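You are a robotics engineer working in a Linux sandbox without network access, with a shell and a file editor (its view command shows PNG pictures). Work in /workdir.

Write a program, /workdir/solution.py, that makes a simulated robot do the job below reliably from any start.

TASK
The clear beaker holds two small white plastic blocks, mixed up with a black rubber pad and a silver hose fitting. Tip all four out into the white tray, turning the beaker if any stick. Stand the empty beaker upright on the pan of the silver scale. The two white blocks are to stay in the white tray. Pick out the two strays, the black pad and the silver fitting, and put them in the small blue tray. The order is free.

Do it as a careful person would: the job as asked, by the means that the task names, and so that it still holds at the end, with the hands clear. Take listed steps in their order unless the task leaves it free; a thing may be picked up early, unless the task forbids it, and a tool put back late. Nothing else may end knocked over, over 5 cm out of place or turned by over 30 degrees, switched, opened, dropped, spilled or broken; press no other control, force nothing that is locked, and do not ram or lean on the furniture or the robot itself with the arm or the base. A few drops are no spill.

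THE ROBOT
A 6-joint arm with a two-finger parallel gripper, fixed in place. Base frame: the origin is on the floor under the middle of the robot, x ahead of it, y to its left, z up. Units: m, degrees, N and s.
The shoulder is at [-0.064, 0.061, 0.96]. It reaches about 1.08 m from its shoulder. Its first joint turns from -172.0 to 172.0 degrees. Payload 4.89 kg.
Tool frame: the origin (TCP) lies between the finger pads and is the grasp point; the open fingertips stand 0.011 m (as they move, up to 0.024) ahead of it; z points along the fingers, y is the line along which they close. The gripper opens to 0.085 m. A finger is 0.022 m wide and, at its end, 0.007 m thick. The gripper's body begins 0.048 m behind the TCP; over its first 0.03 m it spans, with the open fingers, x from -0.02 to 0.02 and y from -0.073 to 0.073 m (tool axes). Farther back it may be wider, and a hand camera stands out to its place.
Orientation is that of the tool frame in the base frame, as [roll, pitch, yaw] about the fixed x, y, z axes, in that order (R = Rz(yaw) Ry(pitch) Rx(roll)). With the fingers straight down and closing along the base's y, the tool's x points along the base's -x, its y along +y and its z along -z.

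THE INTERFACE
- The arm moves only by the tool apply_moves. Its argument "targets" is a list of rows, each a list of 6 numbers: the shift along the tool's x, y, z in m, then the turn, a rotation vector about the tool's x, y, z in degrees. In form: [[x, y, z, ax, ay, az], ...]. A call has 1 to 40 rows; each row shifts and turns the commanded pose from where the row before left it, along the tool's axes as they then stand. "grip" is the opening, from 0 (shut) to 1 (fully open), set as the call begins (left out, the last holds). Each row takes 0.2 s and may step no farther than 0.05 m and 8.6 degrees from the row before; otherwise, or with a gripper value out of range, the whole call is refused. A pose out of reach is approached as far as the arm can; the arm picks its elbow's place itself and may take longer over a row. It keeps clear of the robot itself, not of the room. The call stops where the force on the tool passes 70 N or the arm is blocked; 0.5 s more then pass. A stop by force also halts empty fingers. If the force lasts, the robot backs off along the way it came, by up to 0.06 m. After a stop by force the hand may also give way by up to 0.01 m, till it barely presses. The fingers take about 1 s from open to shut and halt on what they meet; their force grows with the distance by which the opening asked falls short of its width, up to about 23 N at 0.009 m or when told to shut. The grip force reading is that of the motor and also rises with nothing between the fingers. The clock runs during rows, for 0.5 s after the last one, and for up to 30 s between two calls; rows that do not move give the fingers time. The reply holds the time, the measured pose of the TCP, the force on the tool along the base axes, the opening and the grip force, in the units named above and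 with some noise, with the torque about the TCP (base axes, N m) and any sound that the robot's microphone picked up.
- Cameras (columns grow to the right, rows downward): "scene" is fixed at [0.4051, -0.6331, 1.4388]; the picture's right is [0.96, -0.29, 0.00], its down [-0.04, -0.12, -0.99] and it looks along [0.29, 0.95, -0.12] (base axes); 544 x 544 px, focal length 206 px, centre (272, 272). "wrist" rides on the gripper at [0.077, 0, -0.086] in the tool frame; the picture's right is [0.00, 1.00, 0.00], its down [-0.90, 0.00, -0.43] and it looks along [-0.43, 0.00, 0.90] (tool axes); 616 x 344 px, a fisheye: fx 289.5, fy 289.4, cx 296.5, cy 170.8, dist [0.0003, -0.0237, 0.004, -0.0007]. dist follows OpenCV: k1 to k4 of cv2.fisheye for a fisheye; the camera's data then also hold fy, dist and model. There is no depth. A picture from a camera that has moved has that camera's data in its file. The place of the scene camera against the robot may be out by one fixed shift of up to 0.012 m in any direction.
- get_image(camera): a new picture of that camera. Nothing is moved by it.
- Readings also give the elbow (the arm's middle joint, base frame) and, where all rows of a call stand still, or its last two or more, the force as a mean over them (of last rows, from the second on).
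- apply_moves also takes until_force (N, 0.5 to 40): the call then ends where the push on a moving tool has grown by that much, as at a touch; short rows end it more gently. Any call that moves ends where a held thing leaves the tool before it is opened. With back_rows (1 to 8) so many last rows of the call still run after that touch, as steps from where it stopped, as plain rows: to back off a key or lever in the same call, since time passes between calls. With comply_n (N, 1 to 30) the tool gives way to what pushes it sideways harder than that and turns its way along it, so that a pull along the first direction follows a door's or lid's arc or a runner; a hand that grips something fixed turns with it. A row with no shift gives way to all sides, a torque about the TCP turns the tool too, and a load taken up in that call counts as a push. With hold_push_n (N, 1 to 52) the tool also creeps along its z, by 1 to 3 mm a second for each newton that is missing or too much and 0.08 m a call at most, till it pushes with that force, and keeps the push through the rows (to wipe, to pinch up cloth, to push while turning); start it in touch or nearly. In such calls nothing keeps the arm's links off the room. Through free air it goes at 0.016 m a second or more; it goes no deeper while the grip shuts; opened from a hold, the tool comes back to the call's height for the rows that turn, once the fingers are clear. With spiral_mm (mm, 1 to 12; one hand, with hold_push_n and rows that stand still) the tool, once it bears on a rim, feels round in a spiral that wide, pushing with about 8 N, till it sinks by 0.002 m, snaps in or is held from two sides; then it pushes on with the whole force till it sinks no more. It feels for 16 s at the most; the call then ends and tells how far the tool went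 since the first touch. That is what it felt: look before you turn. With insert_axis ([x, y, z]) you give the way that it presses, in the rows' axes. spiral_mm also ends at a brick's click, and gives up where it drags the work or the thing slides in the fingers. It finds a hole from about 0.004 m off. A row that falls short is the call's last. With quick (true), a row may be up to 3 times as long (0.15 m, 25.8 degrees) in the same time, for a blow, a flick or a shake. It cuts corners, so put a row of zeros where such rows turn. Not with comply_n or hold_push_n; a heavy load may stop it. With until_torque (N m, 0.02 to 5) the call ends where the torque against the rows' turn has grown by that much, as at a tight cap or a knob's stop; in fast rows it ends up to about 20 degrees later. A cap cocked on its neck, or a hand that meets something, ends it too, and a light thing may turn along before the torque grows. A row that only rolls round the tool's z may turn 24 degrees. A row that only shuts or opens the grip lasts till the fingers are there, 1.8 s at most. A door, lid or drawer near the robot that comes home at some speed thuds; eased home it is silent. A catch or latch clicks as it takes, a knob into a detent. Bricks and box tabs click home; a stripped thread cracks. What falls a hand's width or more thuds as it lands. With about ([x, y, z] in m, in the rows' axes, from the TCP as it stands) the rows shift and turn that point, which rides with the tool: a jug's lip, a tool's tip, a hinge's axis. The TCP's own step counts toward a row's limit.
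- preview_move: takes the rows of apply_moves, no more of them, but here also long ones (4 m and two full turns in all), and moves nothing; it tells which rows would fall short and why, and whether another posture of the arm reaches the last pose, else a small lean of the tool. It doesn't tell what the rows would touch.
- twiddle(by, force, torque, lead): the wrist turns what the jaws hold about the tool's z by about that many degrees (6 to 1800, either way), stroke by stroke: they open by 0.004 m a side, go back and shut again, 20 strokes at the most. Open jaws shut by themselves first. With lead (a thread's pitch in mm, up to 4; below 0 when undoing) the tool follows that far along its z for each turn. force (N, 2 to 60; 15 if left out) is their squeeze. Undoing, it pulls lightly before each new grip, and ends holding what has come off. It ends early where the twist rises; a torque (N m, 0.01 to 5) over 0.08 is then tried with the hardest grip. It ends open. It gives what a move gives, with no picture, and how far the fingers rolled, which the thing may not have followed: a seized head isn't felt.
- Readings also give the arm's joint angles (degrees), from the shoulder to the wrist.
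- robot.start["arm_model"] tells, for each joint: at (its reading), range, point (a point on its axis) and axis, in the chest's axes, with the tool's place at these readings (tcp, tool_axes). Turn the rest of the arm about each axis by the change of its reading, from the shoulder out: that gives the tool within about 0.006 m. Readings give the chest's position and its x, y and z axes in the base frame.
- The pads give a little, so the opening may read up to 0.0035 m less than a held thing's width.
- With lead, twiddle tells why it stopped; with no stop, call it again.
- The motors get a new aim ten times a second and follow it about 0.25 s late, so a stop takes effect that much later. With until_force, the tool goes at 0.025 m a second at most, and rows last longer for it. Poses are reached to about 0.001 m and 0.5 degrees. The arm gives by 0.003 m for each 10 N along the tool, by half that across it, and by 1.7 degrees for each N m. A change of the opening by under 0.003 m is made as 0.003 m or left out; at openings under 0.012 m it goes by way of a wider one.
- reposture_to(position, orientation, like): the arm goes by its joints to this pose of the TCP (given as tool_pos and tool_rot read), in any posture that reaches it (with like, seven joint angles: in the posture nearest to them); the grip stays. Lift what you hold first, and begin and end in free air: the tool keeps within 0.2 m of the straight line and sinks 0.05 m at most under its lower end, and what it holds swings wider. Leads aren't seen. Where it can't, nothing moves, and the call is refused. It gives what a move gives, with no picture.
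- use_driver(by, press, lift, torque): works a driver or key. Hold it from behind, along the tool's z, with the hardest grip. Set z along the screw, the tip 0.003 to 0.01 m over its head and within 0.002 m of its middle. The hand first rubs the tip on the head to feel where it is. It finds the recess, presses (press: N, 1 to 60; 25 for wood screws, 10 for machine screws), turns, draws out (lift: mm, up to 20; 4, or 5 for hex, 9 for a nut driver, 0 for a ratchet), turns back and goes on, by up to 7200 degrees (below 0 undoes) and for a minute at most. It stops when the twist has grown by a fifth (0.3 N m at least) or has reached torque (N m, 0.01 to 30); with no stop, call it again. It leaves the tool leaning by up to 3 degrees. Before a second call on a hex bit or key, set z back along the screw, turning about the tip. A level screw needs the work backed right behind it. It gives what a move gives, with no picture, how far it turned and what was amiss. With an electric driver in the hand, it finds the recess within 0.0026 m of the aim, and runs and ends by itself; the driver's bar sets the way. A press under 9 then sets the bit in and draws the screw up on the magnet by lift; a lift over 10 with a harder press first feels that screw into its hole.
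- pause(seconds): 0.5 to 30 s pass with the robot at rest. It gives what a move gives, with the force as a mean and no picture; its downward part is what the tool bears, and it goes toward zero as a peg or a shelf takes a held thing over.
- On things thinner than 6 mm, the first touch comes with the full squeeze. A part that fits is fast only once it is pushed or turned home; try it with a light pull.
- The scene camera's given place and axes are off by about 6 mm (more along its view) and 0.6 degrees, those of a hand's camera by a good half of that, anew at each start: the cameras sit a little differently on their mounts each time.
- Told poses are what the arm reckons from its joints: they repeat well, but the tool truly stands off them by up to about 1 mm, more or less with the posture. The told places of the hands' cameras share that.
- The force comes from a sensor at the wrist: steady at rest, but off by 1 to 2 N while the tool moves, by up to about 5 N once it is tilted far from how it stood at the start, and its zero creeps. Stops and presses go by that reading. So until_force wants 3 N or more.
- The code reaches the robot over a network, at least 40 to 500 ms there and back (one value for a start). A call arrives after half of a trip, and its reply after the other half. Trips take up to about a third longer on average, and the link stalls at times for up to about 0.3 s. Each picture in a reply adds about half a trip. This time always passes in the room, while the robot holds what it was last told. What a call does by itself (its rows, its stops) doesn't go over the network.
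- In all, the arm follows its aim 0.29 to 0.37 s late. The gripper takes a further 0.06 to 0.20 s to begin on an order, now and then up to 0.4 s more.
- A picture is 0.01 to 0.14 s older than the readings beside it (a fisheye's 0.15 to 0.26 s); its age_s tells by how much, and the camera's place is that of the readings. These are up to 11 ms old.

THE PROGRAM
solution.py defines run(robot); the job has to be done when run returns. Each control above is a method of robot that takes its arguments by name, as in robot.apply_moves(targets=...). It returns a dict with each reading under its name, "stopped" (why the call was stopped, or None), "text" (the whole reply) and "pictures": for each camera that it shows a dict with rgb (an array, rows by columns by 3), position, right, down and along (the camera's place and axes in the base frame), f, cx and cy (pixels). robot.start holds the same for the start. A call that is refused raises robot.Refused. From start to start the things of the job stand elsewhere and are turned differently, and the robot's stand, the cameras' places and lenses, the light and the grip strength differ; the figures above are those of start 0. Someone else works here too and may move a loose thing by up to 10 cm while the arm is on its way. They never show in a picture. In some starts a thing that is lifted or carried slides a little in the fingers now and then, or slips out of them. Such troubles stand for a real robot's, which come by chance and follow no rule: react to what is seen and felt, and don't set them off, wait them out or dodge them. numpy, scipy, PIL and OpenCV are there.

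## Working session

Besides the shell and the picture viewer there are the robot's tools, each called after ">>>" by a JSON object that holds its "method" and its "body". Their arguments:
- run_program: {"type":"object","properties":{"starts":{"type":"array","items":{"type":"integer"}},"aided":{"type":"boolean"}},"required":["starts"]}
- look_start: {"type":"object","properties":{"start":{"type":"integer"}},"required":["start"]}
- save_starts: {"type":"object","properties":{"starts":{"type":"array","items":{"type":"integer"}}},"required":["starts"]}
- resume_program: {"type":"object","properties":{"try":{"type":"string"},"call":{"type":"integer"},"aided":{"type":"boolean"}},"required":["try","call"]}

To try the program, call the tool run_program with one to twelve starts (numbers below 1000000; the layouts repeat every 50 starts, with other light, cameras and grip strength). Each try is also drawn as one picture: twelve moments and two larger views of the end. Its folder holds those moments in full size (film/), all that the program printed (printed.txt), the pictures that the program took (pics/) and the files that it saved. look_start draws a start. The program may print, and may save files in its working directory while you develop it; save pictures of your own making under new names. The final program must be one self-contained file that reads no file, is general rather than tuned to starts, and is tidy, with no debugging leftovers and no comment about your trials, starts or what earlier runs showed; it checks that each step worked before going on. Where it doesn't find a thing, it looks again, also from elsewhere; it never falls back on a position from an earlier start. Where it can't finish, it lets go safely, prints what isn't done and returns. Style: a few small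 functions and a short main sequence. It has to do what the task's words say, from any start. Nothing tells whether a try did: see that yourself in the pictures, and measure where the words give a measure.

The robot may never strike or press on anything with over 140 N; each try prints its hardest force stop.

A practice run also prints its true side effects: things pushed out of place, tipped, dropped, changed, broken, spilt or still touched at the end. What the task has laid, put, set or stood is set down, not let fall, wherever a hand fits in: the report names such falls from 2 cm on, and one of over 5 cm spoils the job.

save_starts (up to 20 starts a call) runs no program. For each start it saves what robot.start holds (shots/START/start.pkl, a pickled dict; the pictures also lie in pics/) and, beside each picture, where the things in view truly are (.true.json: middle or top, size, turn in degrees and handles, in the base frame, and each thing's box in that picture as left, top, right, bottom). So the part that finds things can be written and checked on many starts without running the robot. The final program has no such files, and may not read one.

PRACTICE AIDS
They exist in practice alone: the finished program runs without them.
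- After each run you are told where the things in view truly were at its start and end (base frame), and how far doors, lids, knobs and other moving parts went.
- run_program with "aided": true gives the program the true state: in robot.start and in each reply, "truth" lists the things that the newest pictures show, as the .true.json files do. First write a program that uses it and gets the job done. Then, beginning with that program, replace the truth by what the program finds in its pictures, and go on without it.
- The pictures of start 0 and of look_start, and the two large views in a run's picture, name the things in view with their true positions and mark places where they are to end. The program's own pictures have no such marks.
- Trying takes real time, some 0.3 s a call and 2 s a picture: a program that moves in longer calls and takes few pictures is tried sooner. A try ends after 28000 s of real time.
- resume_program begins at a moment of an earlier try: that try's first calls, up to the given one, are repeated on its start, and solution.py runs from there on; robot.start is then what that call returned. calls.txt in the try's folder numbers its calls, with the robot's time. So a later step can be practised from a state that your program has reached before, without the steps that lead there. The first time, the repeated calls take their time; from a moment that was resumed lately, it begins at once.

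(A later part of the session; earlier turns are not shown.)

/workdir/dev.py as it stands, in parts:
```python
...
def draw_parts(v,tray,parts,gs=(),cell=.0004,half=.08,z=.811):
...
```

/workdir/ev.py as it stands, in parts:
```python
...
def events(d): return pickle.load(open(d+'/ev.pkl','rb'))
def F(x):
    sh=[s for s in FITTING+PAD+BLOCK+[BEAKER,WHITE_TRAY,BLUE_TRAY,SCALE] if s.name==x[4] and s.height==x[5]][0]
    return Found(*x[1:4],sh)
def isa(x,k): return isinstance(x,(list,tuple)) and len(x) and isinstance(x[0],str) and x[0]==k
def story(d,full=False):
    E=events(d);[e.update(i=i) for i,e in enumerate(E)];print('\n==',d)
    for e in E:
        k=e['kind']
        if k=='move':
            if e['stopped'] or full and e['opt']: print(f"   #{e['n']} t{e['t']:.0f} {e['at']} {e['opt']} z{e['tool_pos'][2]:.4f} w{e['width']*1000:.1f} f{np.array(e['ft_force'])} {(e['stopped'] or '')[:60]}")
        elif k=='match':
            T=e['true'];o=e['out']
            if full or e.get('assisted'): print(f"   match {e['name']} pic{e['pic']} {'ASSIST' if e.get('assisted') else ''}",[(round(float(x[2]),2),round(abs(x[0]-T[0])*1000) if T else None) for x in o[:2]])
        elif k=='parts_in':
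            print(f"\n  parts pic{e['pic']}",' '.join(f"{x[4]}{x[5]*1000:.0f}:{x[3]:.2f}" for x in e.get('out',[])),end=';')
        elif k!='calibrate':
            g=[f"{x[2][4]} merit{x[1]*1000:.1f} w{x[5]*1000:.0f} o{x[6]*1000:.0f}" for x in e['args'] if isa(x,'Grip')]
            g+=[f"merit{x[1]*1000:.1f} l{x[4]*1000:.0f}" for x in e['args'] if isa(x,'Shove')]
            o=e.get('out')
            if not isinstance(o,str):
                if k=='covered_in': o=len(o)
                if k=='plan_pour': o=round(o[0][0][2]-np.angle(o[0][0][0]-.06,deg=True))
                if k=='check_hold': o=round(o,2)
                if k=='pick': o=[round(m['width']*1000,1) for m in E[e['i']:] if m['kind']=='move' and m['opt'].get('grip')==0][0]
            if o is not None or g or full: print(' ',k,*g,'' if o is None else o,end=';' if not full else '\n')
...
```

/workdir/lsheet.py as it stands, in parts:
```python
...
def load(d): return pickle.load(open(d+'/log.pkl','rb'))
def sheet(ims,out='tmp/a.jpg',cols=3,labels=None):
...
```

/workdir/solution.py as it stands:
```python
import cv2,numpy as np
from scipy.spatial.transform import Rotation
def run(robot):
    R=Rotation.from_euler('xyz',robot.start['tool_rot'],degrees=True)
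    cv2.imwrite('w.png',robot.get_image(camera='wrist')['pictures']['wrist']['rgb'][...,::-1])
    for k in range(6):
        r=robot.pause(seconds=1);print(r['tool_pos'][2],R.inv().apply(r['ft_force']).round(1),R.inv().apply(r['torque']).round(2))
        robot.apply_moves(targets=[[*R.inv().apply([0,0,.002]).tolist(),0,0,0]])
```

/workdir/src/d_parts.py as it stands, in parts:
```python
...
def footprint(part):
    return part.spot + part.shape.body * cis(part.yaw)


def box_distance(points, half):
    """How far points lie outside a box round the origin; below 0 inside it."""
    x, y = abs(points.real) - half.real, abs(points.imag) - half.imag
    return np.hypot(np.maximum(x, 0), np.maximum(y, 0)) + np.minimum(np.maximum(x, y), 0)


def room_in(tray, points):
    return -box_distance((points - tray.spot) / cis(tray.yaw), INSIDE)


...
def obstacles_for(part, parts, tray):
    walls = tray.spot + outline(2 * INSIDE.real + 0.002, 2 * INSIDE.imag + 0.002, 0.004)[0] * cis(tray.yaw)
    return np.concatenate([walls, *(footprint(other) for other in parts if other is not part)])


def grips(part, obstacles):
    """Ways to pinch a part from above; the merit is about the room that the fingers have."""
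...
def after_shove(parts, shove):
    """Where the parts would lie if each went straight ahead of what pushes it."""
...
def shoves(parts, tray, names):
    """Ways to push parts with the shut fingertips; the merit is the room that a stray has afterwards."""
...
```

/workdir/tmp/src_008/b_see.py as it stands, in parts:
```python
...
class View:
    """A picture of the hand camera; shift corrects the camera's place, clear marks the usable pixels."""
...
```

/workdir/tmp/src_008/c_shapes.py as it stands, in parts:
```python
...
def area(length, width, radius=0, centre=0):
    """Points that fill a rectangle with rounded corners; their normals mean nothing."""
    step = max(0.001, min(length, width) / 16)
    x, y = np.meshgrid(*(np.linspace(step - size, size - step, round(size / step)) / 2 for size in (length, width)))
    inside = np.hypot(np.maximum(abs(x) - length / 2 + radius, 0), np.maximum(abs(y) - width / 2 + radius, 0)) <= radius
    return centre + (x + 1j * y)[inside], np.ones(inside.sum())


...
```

>>> {"method": "resume_program", "body": {"try": "010_start14", "call": 60}}

```text
start 14: the program ran to its end; ended at 177 s after 13 calls; force stops 0; side effects: beaker tipped; beaker is still touched; picture: runs/012_start14/film.png
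truly, at the start (base frame, m): lab beaker middle [0.569, 0.276, 0.847], turned -45.0 degrees; weighing tray middle [0.788, 0.053, 0.817], turned 82.0 degrees; bench scale pan top [0.556, 0.528, 0.818], turned -45.0 degrees; weighing tray top [0.788, 0.053, 0.804], turned 82.0 degrees; spare clamp pad middle [0.592, 0.278, 0.819], turned -45.0 degrees; spacer tray middle [1.016, -0.295, 0.807], turned -44.0 degrees; hose fitting middle [0.573, 0.261, 0.815], turned -45.0 degrees; bench scale tare button middle [0.522, 0.416, 0.819], slid to -0.0 (shut 0.0, open 0.002); printer switch middle [0.743, 0.411, 0.895], turned to 60.0 degrees (shut 0.0, open 60.0); bench scale middle [0.544, 0.515, 0.809], turned -45.0 degrees; print button middle [0.779, 0.364, 0.89], slid to -0.0 (shut 0.0, open 0.004); tester power switch middle [0.836, 0.267, 0.864], turned to 60.0 degrees (shut 0.0, open 60.0); label roll middle [0.825, 0.45, 0.833], turned 135.0 degrees; antistatic brush middle [0.763, 0.607, 0.817], turned -145.0 degrees
truly, at the end (base frame, m): lab beaker middle [0.779, 0.086, 0.893], turned 177.0 degrees; weighing tray middle [0.808, 0.033, 0.817], turned 84.0 degrees; spacer tray middle [1.016, -0.295, 0.807], turned -44.0 degrees; reset button middle [0.919, 0.148, 0.86], slid to -0.0 (shut 0.0, open 0.004); mode dial middle [0.884, 0.219, 0.864], turned to 0.0 degrees (shut 0.0, open 120.0); start button middle [0.96, 0.107, 0.86], slid to -0.0 (shut 0.0, open 0.004); tester power switch middle [0.836, 0.267, 0.864], turned to 60.0 degrees (shut 0.0, open 60.0); emergency stop button middle [1.001, 0.159, 0.878], slid to 0.0 (shut 0.0, open 0.008); print button middle [0.779, 0.364, 0.89], slid to -0.0 (shut 0.0, open 0.004); printer switch middle [0.743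, 0.411, 0.895], turned to 60.0 degrees (shut 0.0, open 60.0); relay tray middle [1.124, -0.035, 0.809], turned 135.0 degrees; label roll middle [0.825, 0.45, 0.833], turned 135.0 degrees; plug-in relay middle [1.153, -0.042, 0.81], turned 135.0 degrees
truly, parts that move: bench scale tare button slides from 0 (shut) to 2 (open) mm: -0 at the start, -0 to -0 on the way, -0 at the end; printer switch turns from 0 (shut) to 60 (open) degrees: 60 at the start, 60 to 60 on the way, 60 at the end; print button slides from 0 (shut) to 4 (open) mm: -0 at the start, -0 to -0 on the way, -0 at the end; tester power switch turns from 0 (shut) to 60 (open) degrees: 60 at the start, 60 to 60 on the way, 60 at the end; reset button slides from 0 (shut) to 4 (open) mm: -0 at the start, -0 to -0 on the way, -0 at the end; mode dial turns from 0 (shut) to 120 (open) degrees: 0 at the start, 0 to 0 on the way, 0 at the end; start button slides from 0 (shut) to 4 (open) mm: -0 at the start, -0 to -0 on the way, -0 at the end; emergency stop button slides from 0 (shut) to 8 (open) mm: 0 at the start, 0 to 0 on the way, 0 at the end
0.8706 [1.8 1.2 3. ] [ 0.26 -0.24  0.03]
0.872 [-0.9  1.   2.3] [ 0.19 -0.01  0.01]
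0.8743 [-0.5  1.4  2.7] [ 0.23 -0.09  0.03]
0.8761 [-0.6  1.4  1.6] [ 0.23 -0.06  0.04]
0.878 [-0.7  1.1  1.7] [ 0.18 -0.05  0.04]
0.8799 [-0.7  0.9  2.1] [ 0.15 -0.04  0.04]
```

```bash
cd /workdir && python - <<'E'
import cv2,numpy as np,glob
f=sorted(glob.glob('runs/012_start14/film/*.png'))
a=cv2.imread('runs/012_start14/w.png');b=cv2.imread(f[-1])
b=cv2.resize(b[100:272,240:440],None,fx=2,fy=2,interpolation=cv2.INTER_CUBIC)
cv2.imwrite('tmp/a.jpg',np.hstack([a,b]))
E
```

```text
(no output)
```

View /workdir/tmp/a.jpg

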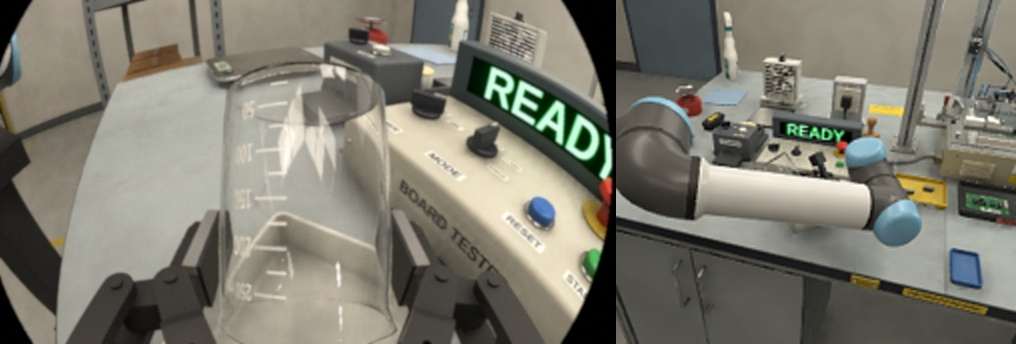

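```bash
cd /workdir
cat > t_block.py <<'E'
from ev import *
ims=[];lab=[]
for d in sys.argv[1:]:
    E=events(d);L=load(d);cal=[e for e in E if e['kind']=='calibrate'][0]['out'];seen=set()
    for i,e in enumerate(E):
        if e['kind']=='parts_in': P=e
        if e['kind'] in('pick','shove_apart'):
            g=[x for x in e['args'] if isa(x,'Grip') or isa(x,'Shove')][0];G=(Grip if g[0]=='Grip' else Shove)(*g[1:])
            m=[x for x in E[i:] if x['kind']=='move' and 'lower/feel' in x['at']][0]
            R=Rotation.from_euler('xyz',m['tool_rot'],degrees=True);tip=(np.array(m['tool_pos'])+R.apply([0,0,TIP]))[2]-.804
            bad=isinstance(e['out'],str);key=(e['kind'],bad,round(tip*300),np.round(G.spot*100))
            if key in seen or (e['kind']!='pick' and not bad): continue
            seen.add(key);t=f"{d[9:]} {e['kind'][:4]} m{G.merit*1000:.1f} tip{tip*1000:.1f} {'BAD' if bad else ''}";print(t,end='; ')
            if bad or G.merit<.002:
                tray=F([x for x in P['args'] if isa(x,'Found')][0]);ims.append(draw_parts(View(L[P['pic']]['pic'],*cal),tray,[F(x) for x in P['out']],[G],cell=.0005));lab.append(t)
sheet(ims[:15],'tmp/a.jpg',5,lab[:15])
E
python t_block.py runs/010_*
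```

```text
start10 pick m5.5 tip2.0 ; start10 pick m-1.8 tip19.0 BAD; start10 pick m-3.5 tip18.9 BAD; start10 pick m-3.5 tip25.8 BAD; start10 pick m-2.5 tip18.9 BAD; start10 pick m-2.2 tip2.0 ; start11 shov m-1.4 tip22.9 BAD; start11 shov m-0.2 tip16.7 BAD; start11 shov m-0.3 tip22.9 BAD; start11 shov m-0.2 tip22.9 BAD; start12 pick m5.5 tip2.4 ; start12 pick m2.3 tip2.5 ; start14 pick m4.6 tip2.0 ; start22 pick m-4.0 tip13.2 BAD; start22 pick m-4.5 tip13.0 BAD; start22 pick m-4.5 tip13.2 BAD; start22 pick m-4.5 tip13.0 BAD; start22 pick m3.0 tip1.7 ; start6 pick m-3.8 tip4.2 ; start6 pick m-6.1 tip31.4 BAD; start6 pick m-6.2 tip31.4 BAD; start6 pick m-7.1 tip25.8 BAD; start6 pick m-6.5 tip29.5 BAD; start6 pick m-7.5 tip30.6 BAD; start6 pick m-7.2 tip26.0 BAD; start8 pick m1.3 tip2.9 ; start8 pick m1.4 tip1.9 ; 
```

View /workdir/tmp/a.jpg

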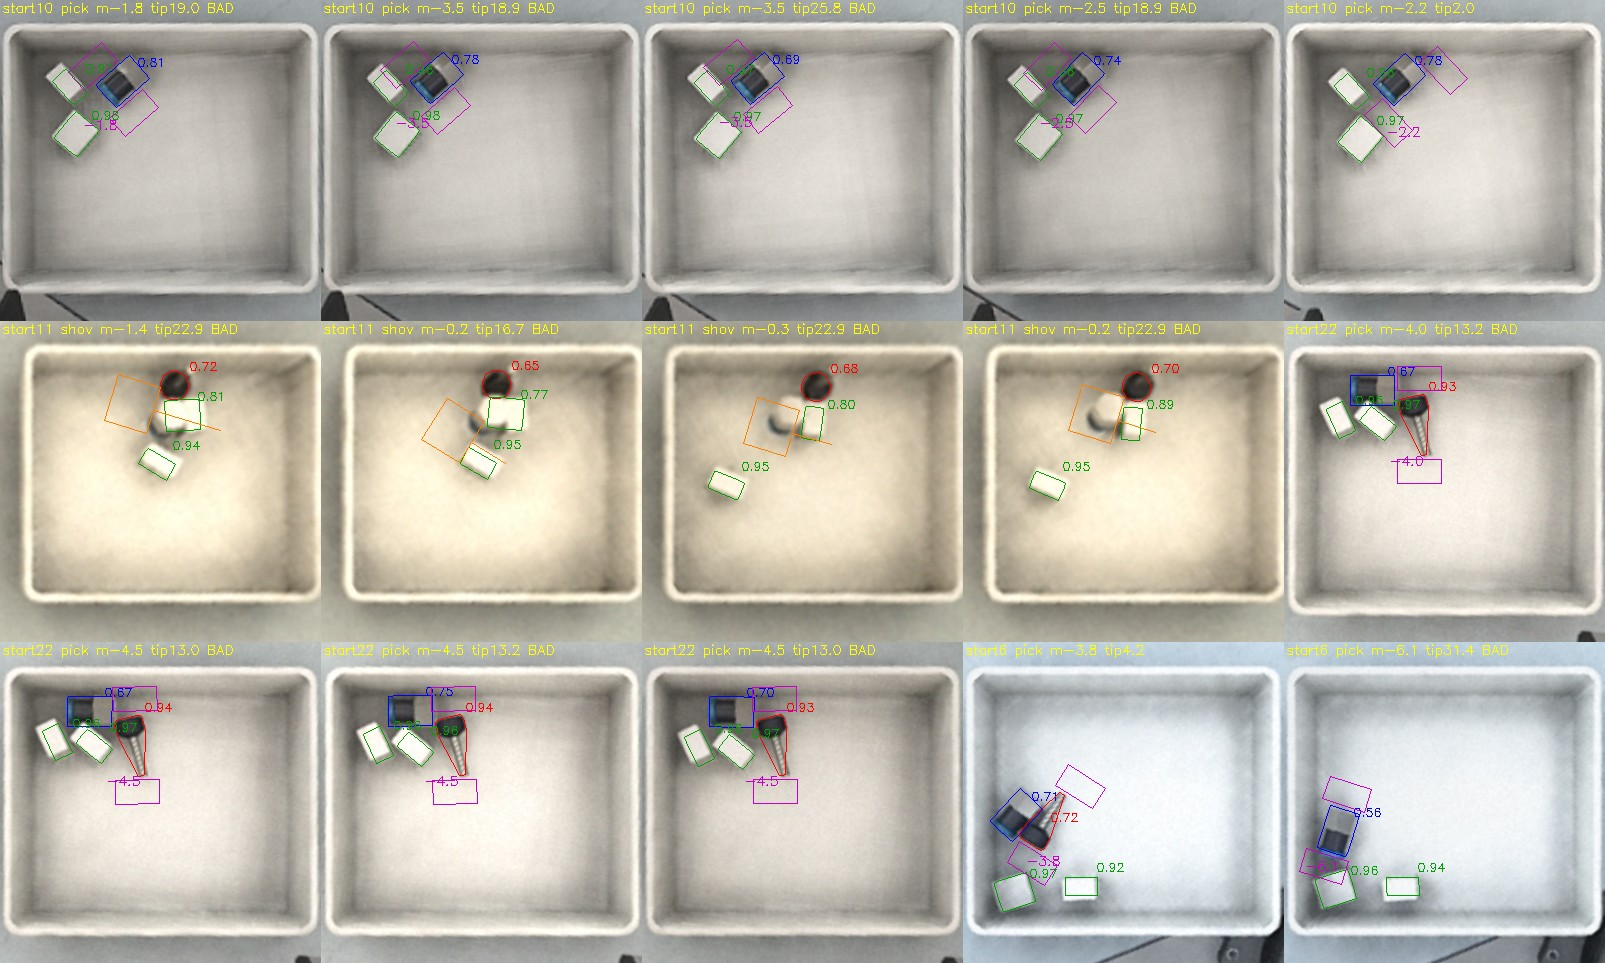

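```bash
cd /workdir && cat > t_sim.py <<'E'
from ev import *
import glob,collections
rng=np.random.default_rng(0)
C=[]
for d in sorted(glob.glob('runs/0(08|10)_*'.replace('(08|10)','[01][80]'))):
    E=events(d);P=[e for e in E if e['kind']=='parts_in'][:1]
    if not P or len(P[0]['out'])<4: continue
    parts=[F(x) for x in P[0]['out']];tray=F([x for x in P[0]['args'] if isa(x,'Found')][0])
    pp=[x for x in E if x['kind']=='plan_pour']
    h=pp[0]['out'][0][0][2] if pp else np.angle(tray.spot-.06,deg=True)-105
    C.append((.033 if pp else .014,[p._replace(spot=(p.spot-tray.spot)/cis(h),yaw=p.yaw-h) for p in parts]))
STEM=Shape('pad',.006,360,[],area(.012,.004,0,.014)[0])
def best(p,parts,tray,stem):
    ob=obstacles_for(p,parts,tray);m=max(g.merit for g in grips(p,ob))
    if stem and p.shape.name=='pad':
        if p.shape.period>1:
            for x in (.019,.024): m=max(m,min(.003,box_distance((ob-p.spot-x*cis(p.yaw))/cis(p.yaw+90),FINGER+.006).min()))
        else:
            ob=obstacles_for(p,[q for q in parts if q.shape.height>.015],tray)
            m=max(m,max(min(.003,box_distance((ob-p.spot)/cis(a)-1j*s,FINGER+.006).min()) for a in range(0,180,10) for s in(-.007,0,.007)))
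    return m
def solve(parts,tray,stem,blocks,shove):
    n=0
    for _ in range(6):
        st=[p for p in parts if p.shape.name!='block']
        if not st: return n
        m=[best(p,parts,tray,stem) for p in st]
        if max(m)>.001: p=st[int(np.argmax(m))];parts=[q for q in parts if q is not p];continue
        n+=1
        if blocks:
            b=[p for p in parts if p.shape.name=='block' and min(abs(p.spot-s.spot) for s in st)<.045 and best(p,parts,tray,0)>.0]
            if b: parts=[q for q in parts if q is not b[0]];continue
        if shove:
            s=max(shoves(parts,tray,{'pad','fitting'}),key=lambda s:s.merit,default=None)
            if s:
                mv=after_shove(parts,s)
                if max(best(p,mv,tray,stem) for p in mv if p.shape.name!='block')>.001: parts=mv;continue
        return -1
    return -1
R=collections.defaultdict(list)
for back,parts in C:
    for k in range(8):
        tray=Found(0j,rng.uniform(0,180),1,WHITE_TRAY);sh=-back+complex(*rng.normal(0,.006,2))
        ps=[p._replace(spot=p.spot+sh) for p in parts]
        if min(room_in(tray,footprint(p)).min() for p in ps)<0: continue
        for key in ((0,0,0),(1,0,0),(0,1,0),(0,0,1),(1,1,0),(0,1,1),(1,1,1)): R[key].append(solve(ps,tray,*key))
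for k,v in R.items(): print('stem,blocks,shove',k,len(v),'solved %.2f'%np.mean(np.array(v)>=0))
E
time python t_sim.py
```

```text
stem,blocks,shove (0, 0, 0) 100 solved 0.68
stem,blocks,shove (1, 0, 0) 100 solved 0.82
stem,blocks,shove (0, 1, 0) 100 solved 0.82
stem,blocks,shove (0, 0, 1) 100 solved 0.89
stem,blocks,shove (1, 1, 0) 100 solved 0.90
stem,blocks,shove (0, 1, 1) 100 solved 0.92
stem,blocks,shove (1, 1, 1) 100 solved 0.95
real	1m23.618s
user	1m21.458s
sys	0m0.090s
```

```bash
cd /workdir && python - <<'E'
s=open('t_sim.py').read()
s=s.replace("        return -1\n    return -1","        FAIL.append((tray,parts));return -1\n    return -1").replace("R=collections","FAIL=[]\nR=collections")
s=s.replace("((0,0,0),(1,0,0),(0,1,0),(0,0,1),(1,1,0),(0,1,1),(1,1,1))","((0,1,1),)").replace("range(8)","range(16)")
s+='''
def sketch(tray,parts):
    im=np.full((240,280,3),255,np.uint8);px=lambda p:np.int32(np.c_[(p/cis(tray.yaw)).real*2000+140,(p/cis(tray.yaw)).imag*2000+120])
    cv2.rectangle(im,(8,8),(272,232),(0,0,0),1)
    for p in parts:
        for q in px(footprint(p)): cv2.circle(im,tuple(int(x) for x in q),1,{'fitting':(0,0,255),'pad':(255,0,0),'block':(0,160,0)}[p.shape.name],-1)
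    return im
sheet([sketch(*f) for f in FAIL[:20]],'tmp/a.jpg',5)
'''
open('t_sim2.py','w').write(s)
E
python t_sim2.py
```

```text
stem,blocks,shove (0, 1, 1) 216 solved 0.91
```

View /workdir/tmp/a.jpg

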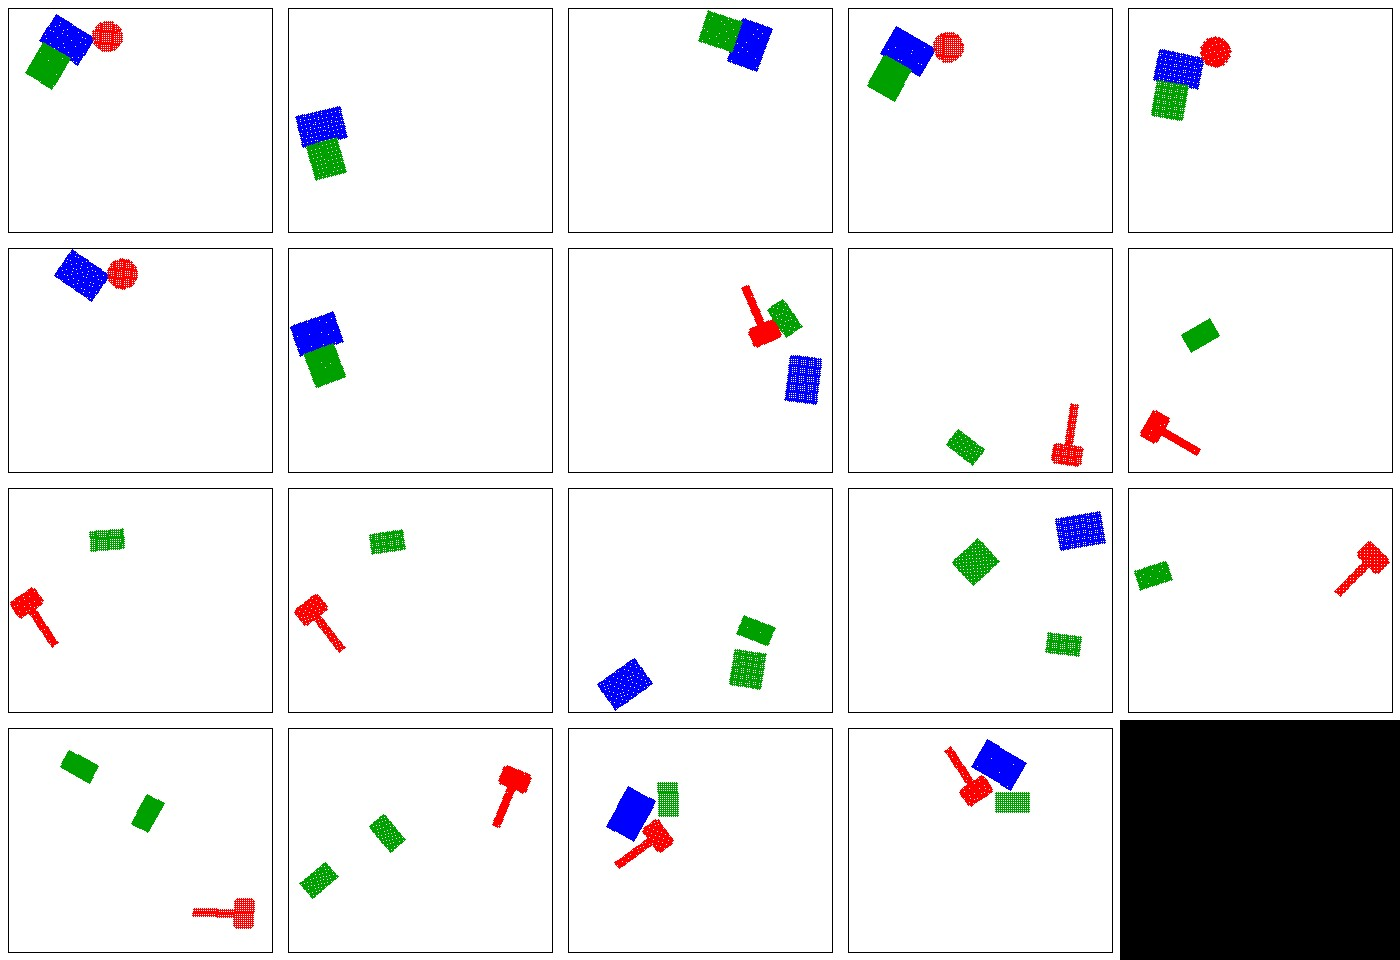

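```bash
cd /workdir && cat build.sh && wc -l src/*.py && cat src/a_*.py src/b_*.py
```

```text
#!/bin/bash
# build.sh final | dev | assist
cd /workdir; cat src/[a-z]_*.py > solution.py
[ "$1" = dev ] && { echo "ASSIST=False" >> solution.py; cat harness.py >> solution.py; }
[ "$1" = assist ] && { echo "ASSIST=True" >> solution.py; cat harness.py >> solution.py; }
python -c "import solution" && wc -l solution.py
  139 src/a_arm.py
   64 src/b_see.py
  148 src/c_shapes.py
  118 src/d_parts.py
   79 src/e_eye.py
  128 src/f_beaker.py
  133 src/g_strays.py
   54 src/h_main.py
  863 total
"""Tip a beaker out into the white tray, stand it on the scale and move the two strays to the blue tray.

Spots on the bench are complex numbers x + iy in the base frame; lengths are in m, angles in degrees.
"""
from collections import namedtuple
from itertools import product

import cv2
import numpy as np
from scipy import ndimage, optimize
from scipy.spatial.transform import Rotation

BENCH = 0.8
PAN = BENCH + 0.018
TRAY_FLOOR = BENCH + 0.004
OPEN = 0.085
CAMERA = (0.0768, 0, -0.0859)

# The tool leans from straight down toward its heading; at roll 0 the camera trails behind it.
Pose = namedtuple("Pose", "spot z heading lean roll", defaults=(0, 0))


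class Trouble(Exception):
    """A step did not work."""


def cis(angle):
    return np.exp(1j * np.radians(angle))


def wrap(angle, period=360):
    return (angle + period / 2) % period - period / 2


def frame(pose):
    turn = Rotation.from_euler("ZYZ", [pose.heading, 180 - pose.lean, pose.roll], degrees=True)
    return np.array([pose.spot.real, pose.spot.imag, pose.z]), turn


def placing(point, pose):
    """The tool pose that brings a point of the tool frame, not the TCP, to the pose's place."""
    x, y, z = frame(pose)[1].apply(point)
    return pose._replace(spot=pose.spot - complex(x, y), z=pose.z - z)


def raised(pose, height, shift=0):
    return pose._replace(spot=pose.spot + shift, z=pose.z + height)


# ---------------------------------------------------------------- moving

class Arm:
    def __init__(self, robot):
        self.robot, self.reading = robot, robot.start
        self.column = complex(*robot.start["arm_model"]["point"][0][:2])
        self.shoulder = robot.start["chest position"][2]
        (x, y, z), joints = robot.start["tool_pos"], robot.start["joint angles"]
        heading = self.bearing(complex(x, y))
        self.pose = Pose(complex(x, y), z, heading, 0, heading + joints[-1] - joints[0])

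    @property
    def width(self):
        return self.reading["width"]

    @property
    def has_beaker(self):
        return 0.05 < self.width < 0.08

    def measured(self):
        return np.array(self.reading["tool_pos"]), Rotation.from_euler("xyz", self.reading["tool_rot"], degrees=True)

    def bearing(self, spot):
        return np.angle(spot - self.column, deg=True)

    def radius(self, spot):
        return abs(spot - self.column)

    def least_lean(self, poses):
        """The first of these poses at which the arm is not stretched straight."""
        for pose in poses:
            wrist = placing((0, 0, 0.242), pose)
            if np.hypot(self.radius(wrist.spot) - 0.1, wrist.z - self.shoulder) < 0.8:
                return pose
        raise Trouble("it is out of reach")

    def path(self, poses, pace):
        """Small steps through the poses, on arcs round the robot's column."""
        def polar(pose):
            return np.array([self.radius(pose.spot), self.bearing(pose.spot), *pose[1:]])
        steps = [self.pose]
        for pose in poses:
            a, b = polar(steps[-1]), polar(pose)
            d = abs(b - a)
            length = np.linalg.norm([d[0], max(a[0], b[0]) * np.radians(d[1]), d[2]])
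            count = int(max(length / 0.04, d[3:].sum() / 7.5) / pace) + 1
            steps += [Pose(self.column + r * cis(t), *rest) for r, t, *rest in np.linspace(a, b, count + 1)[1:]]
        return steps

    def rows(self, steps):
        frames = [self.measured(), *map(frame, steps)]
        return [[*r.inv().apply(q - p).tolist(), *(r.inv() * s).as_rotvec(degrees=True).tolist()]
                for (p, r), (q, s) in zip(frames, frames[1:])]

    def reaches(self, poses):
        return "every row is in reach" in self.robot.preview_move(targets=self.rows(self.path(poses, 4))[:40])["text"]

    def follow(self, steps, **options):
        """Runs the steps and tells whether the tool got to the last one."""
        rows = self.rows(steps)
        for first in range(0, len(rows), 40):
            self.reading = self.robot.apply_moves(targets=rows[first:first + 40], **options)
            if self.reading["stopped"]:
                break
        position, turn = self.measured()
        misses = [np.linalg.norm(p - position) + 0.3 * (turn.inv() * r).magnitude() for p, r in map(frame, steps)]
        arrived = not self.reading["stopped"] and misses[-1] < 0.015
        nearest = steps[int(np.argmin(misses))]
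        self.pose = steps[-1] if arrived else nearest._replace(spot=complex(*position[:2]), z=position[2])
        return arrived

    def go(self, *poses, pace=1.0):
        if not self.follow(self.path(poses, pace)):
            raise Trouble(self.reading["stopped"] or "the arm fell short")

    def feel(self, *poses, pace=0.07):
        """Creeps through the poses; False if a touch ended the move."""
        return self.follow(self.path(poses, pace), until_force=4)

    def travel(self, pose, height=None):
        """Up to a clear height, across and down; a small part is carried just over the white tray's rim."""
        height = height or BENCH + (0.072 if self.width < 0.05 else 0.17)
        self.go(*(p._replace(z=max(p.z, height)) for p in (self.pose, pose)), pose)

    def grip(self, width):
        self.reading = self.robot.apply_moves(targets=[[0] * 6], grip=float(np.clip(width / OPEN, 0, 1)))

    def picture(self):
        self.reading = self.robot.apply_moves(targets=[[0] * 6])
        return self.robot.get_image(camera="wrist")["pictures"]["wrist"]


# ---------------------------------------------------------------- seeing

def smooth(image, sigma):
    return cv2.GaussianBlur(image, (0, 0), sigma)


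def disc(radius):
    size = 2 * round(radius) + 1
    return cv2.getStructuringElement(cv2.MORPH_ELLIPSE, (size, size))


class View:
    """A picture of the hand camera; shift corrects the camera's place, clear marks the usable pixels."""

    def __init__(self, picture, shift, clear=None):
        self.lens, self.rgb, self.clear = picture, picture["rgb"].astype(np.float32), clear
        self.axes = np.array([picture["right"], picture["down"], picture["along"]])
        self.origin = np.array(picture["position"]) + shift @ self.axes

    def pixels(self, points):
        x, y, z = np.moveaxis((points - self.origin) @ self.axes.T, -1, 0)
        r = np.hypot(x, y) + 1e-9
        angle = np.arctan2(r, z)
        scale = angle * np.polyval([*self.lens["dist"][::-1], 1], np.minimum(angle, 1.5) ** 2) / r
        return np.float32([self.lens["cx"] + self.lens["f"] * scale * x, self.lens["cy"] + self.lens["fy"] * scale * y])

    def flat(self, points):
        """The colours at a grid of points, and which of the points are in view."""
        u, v = self.pixels(points)
        rgb = cv2.remap(self.rgb, u, v, cv2.INTER_CUBIC, borderMode=cv2.BORDER_REPLICATE).clip(0, 255)
        return rgb, cv2.remap(np.float32(self.clear), u, v, cv2.INTER_LINEAR) > 0.99


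def finger_mask(light):
    dark = ndimage.binary_opening(light < 0.6 * np.median(light[150:190, 150:450]), iterations=2)
    labels = ndimage.label(dark)[0]
    return ndimage.binary_fill_holes(dark & np.isin(labels, labels[-1]))


def fingertip(light, mask, columns):
    """The pixel of a fingertip's inner corner; the columns run outward over that finger."""
    def fall(profile):
        drops = np.maximum(-np.diff(profile), 0) ** 2 + 1e-9
        return np.average(np.arange(len(drops)) + 0.5, weights=drops)
    light, mask = light[:, columns], mask[:, columns]
    top = np.argmax(mask.sum(1) >= 8)
    row = top - 5 + fall(light[top - 5:top + 6, np.flatnonzero(mask[top + 1])[2:-2]].mean(1))
    rows = np.arange(top + 4, top + 22)
    inner = [k - 4 + fall(light[r, k - 4:k + 5]) for r, k in zip(rows, np.argmax(mask[rows], 1))]
    return columns[0] + (columns[1] - columns[0]) * np.polyval(np.polyfit(rows, inner, 1), row), row


def calibrate(pictures, position, turn):
    """The camera's shift on its mount and its free pixels, from the open fingers in these pictures."""
    light = smooth(np.float32(np.max([p["rgb"].mean(2) for p in pictures], 0)), 0.7)
    mask = finger_mask(light)
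    middle = round(pictures[-1]["cx"])
    seen = np.transpose([fingertip(light, mask, middle + side * np.arange(60, 140)) for side in (-1, 1)])
    tips = position + turn.apply([[0.009, -OPEN / 2, 0.011], [0.009, OPEN / 2, 0.011]])
    fit = optimize.least_squares(lambda s: np.float64(View(pictures[-1], s - 0.1).pixels(tips) - seen).ravel(),
                                 np.full(3, 0.1), diff_step=1e-3)
    return fit.x - 0.1, ~ndimage.binary_dilation(mask, iterations=3)
```

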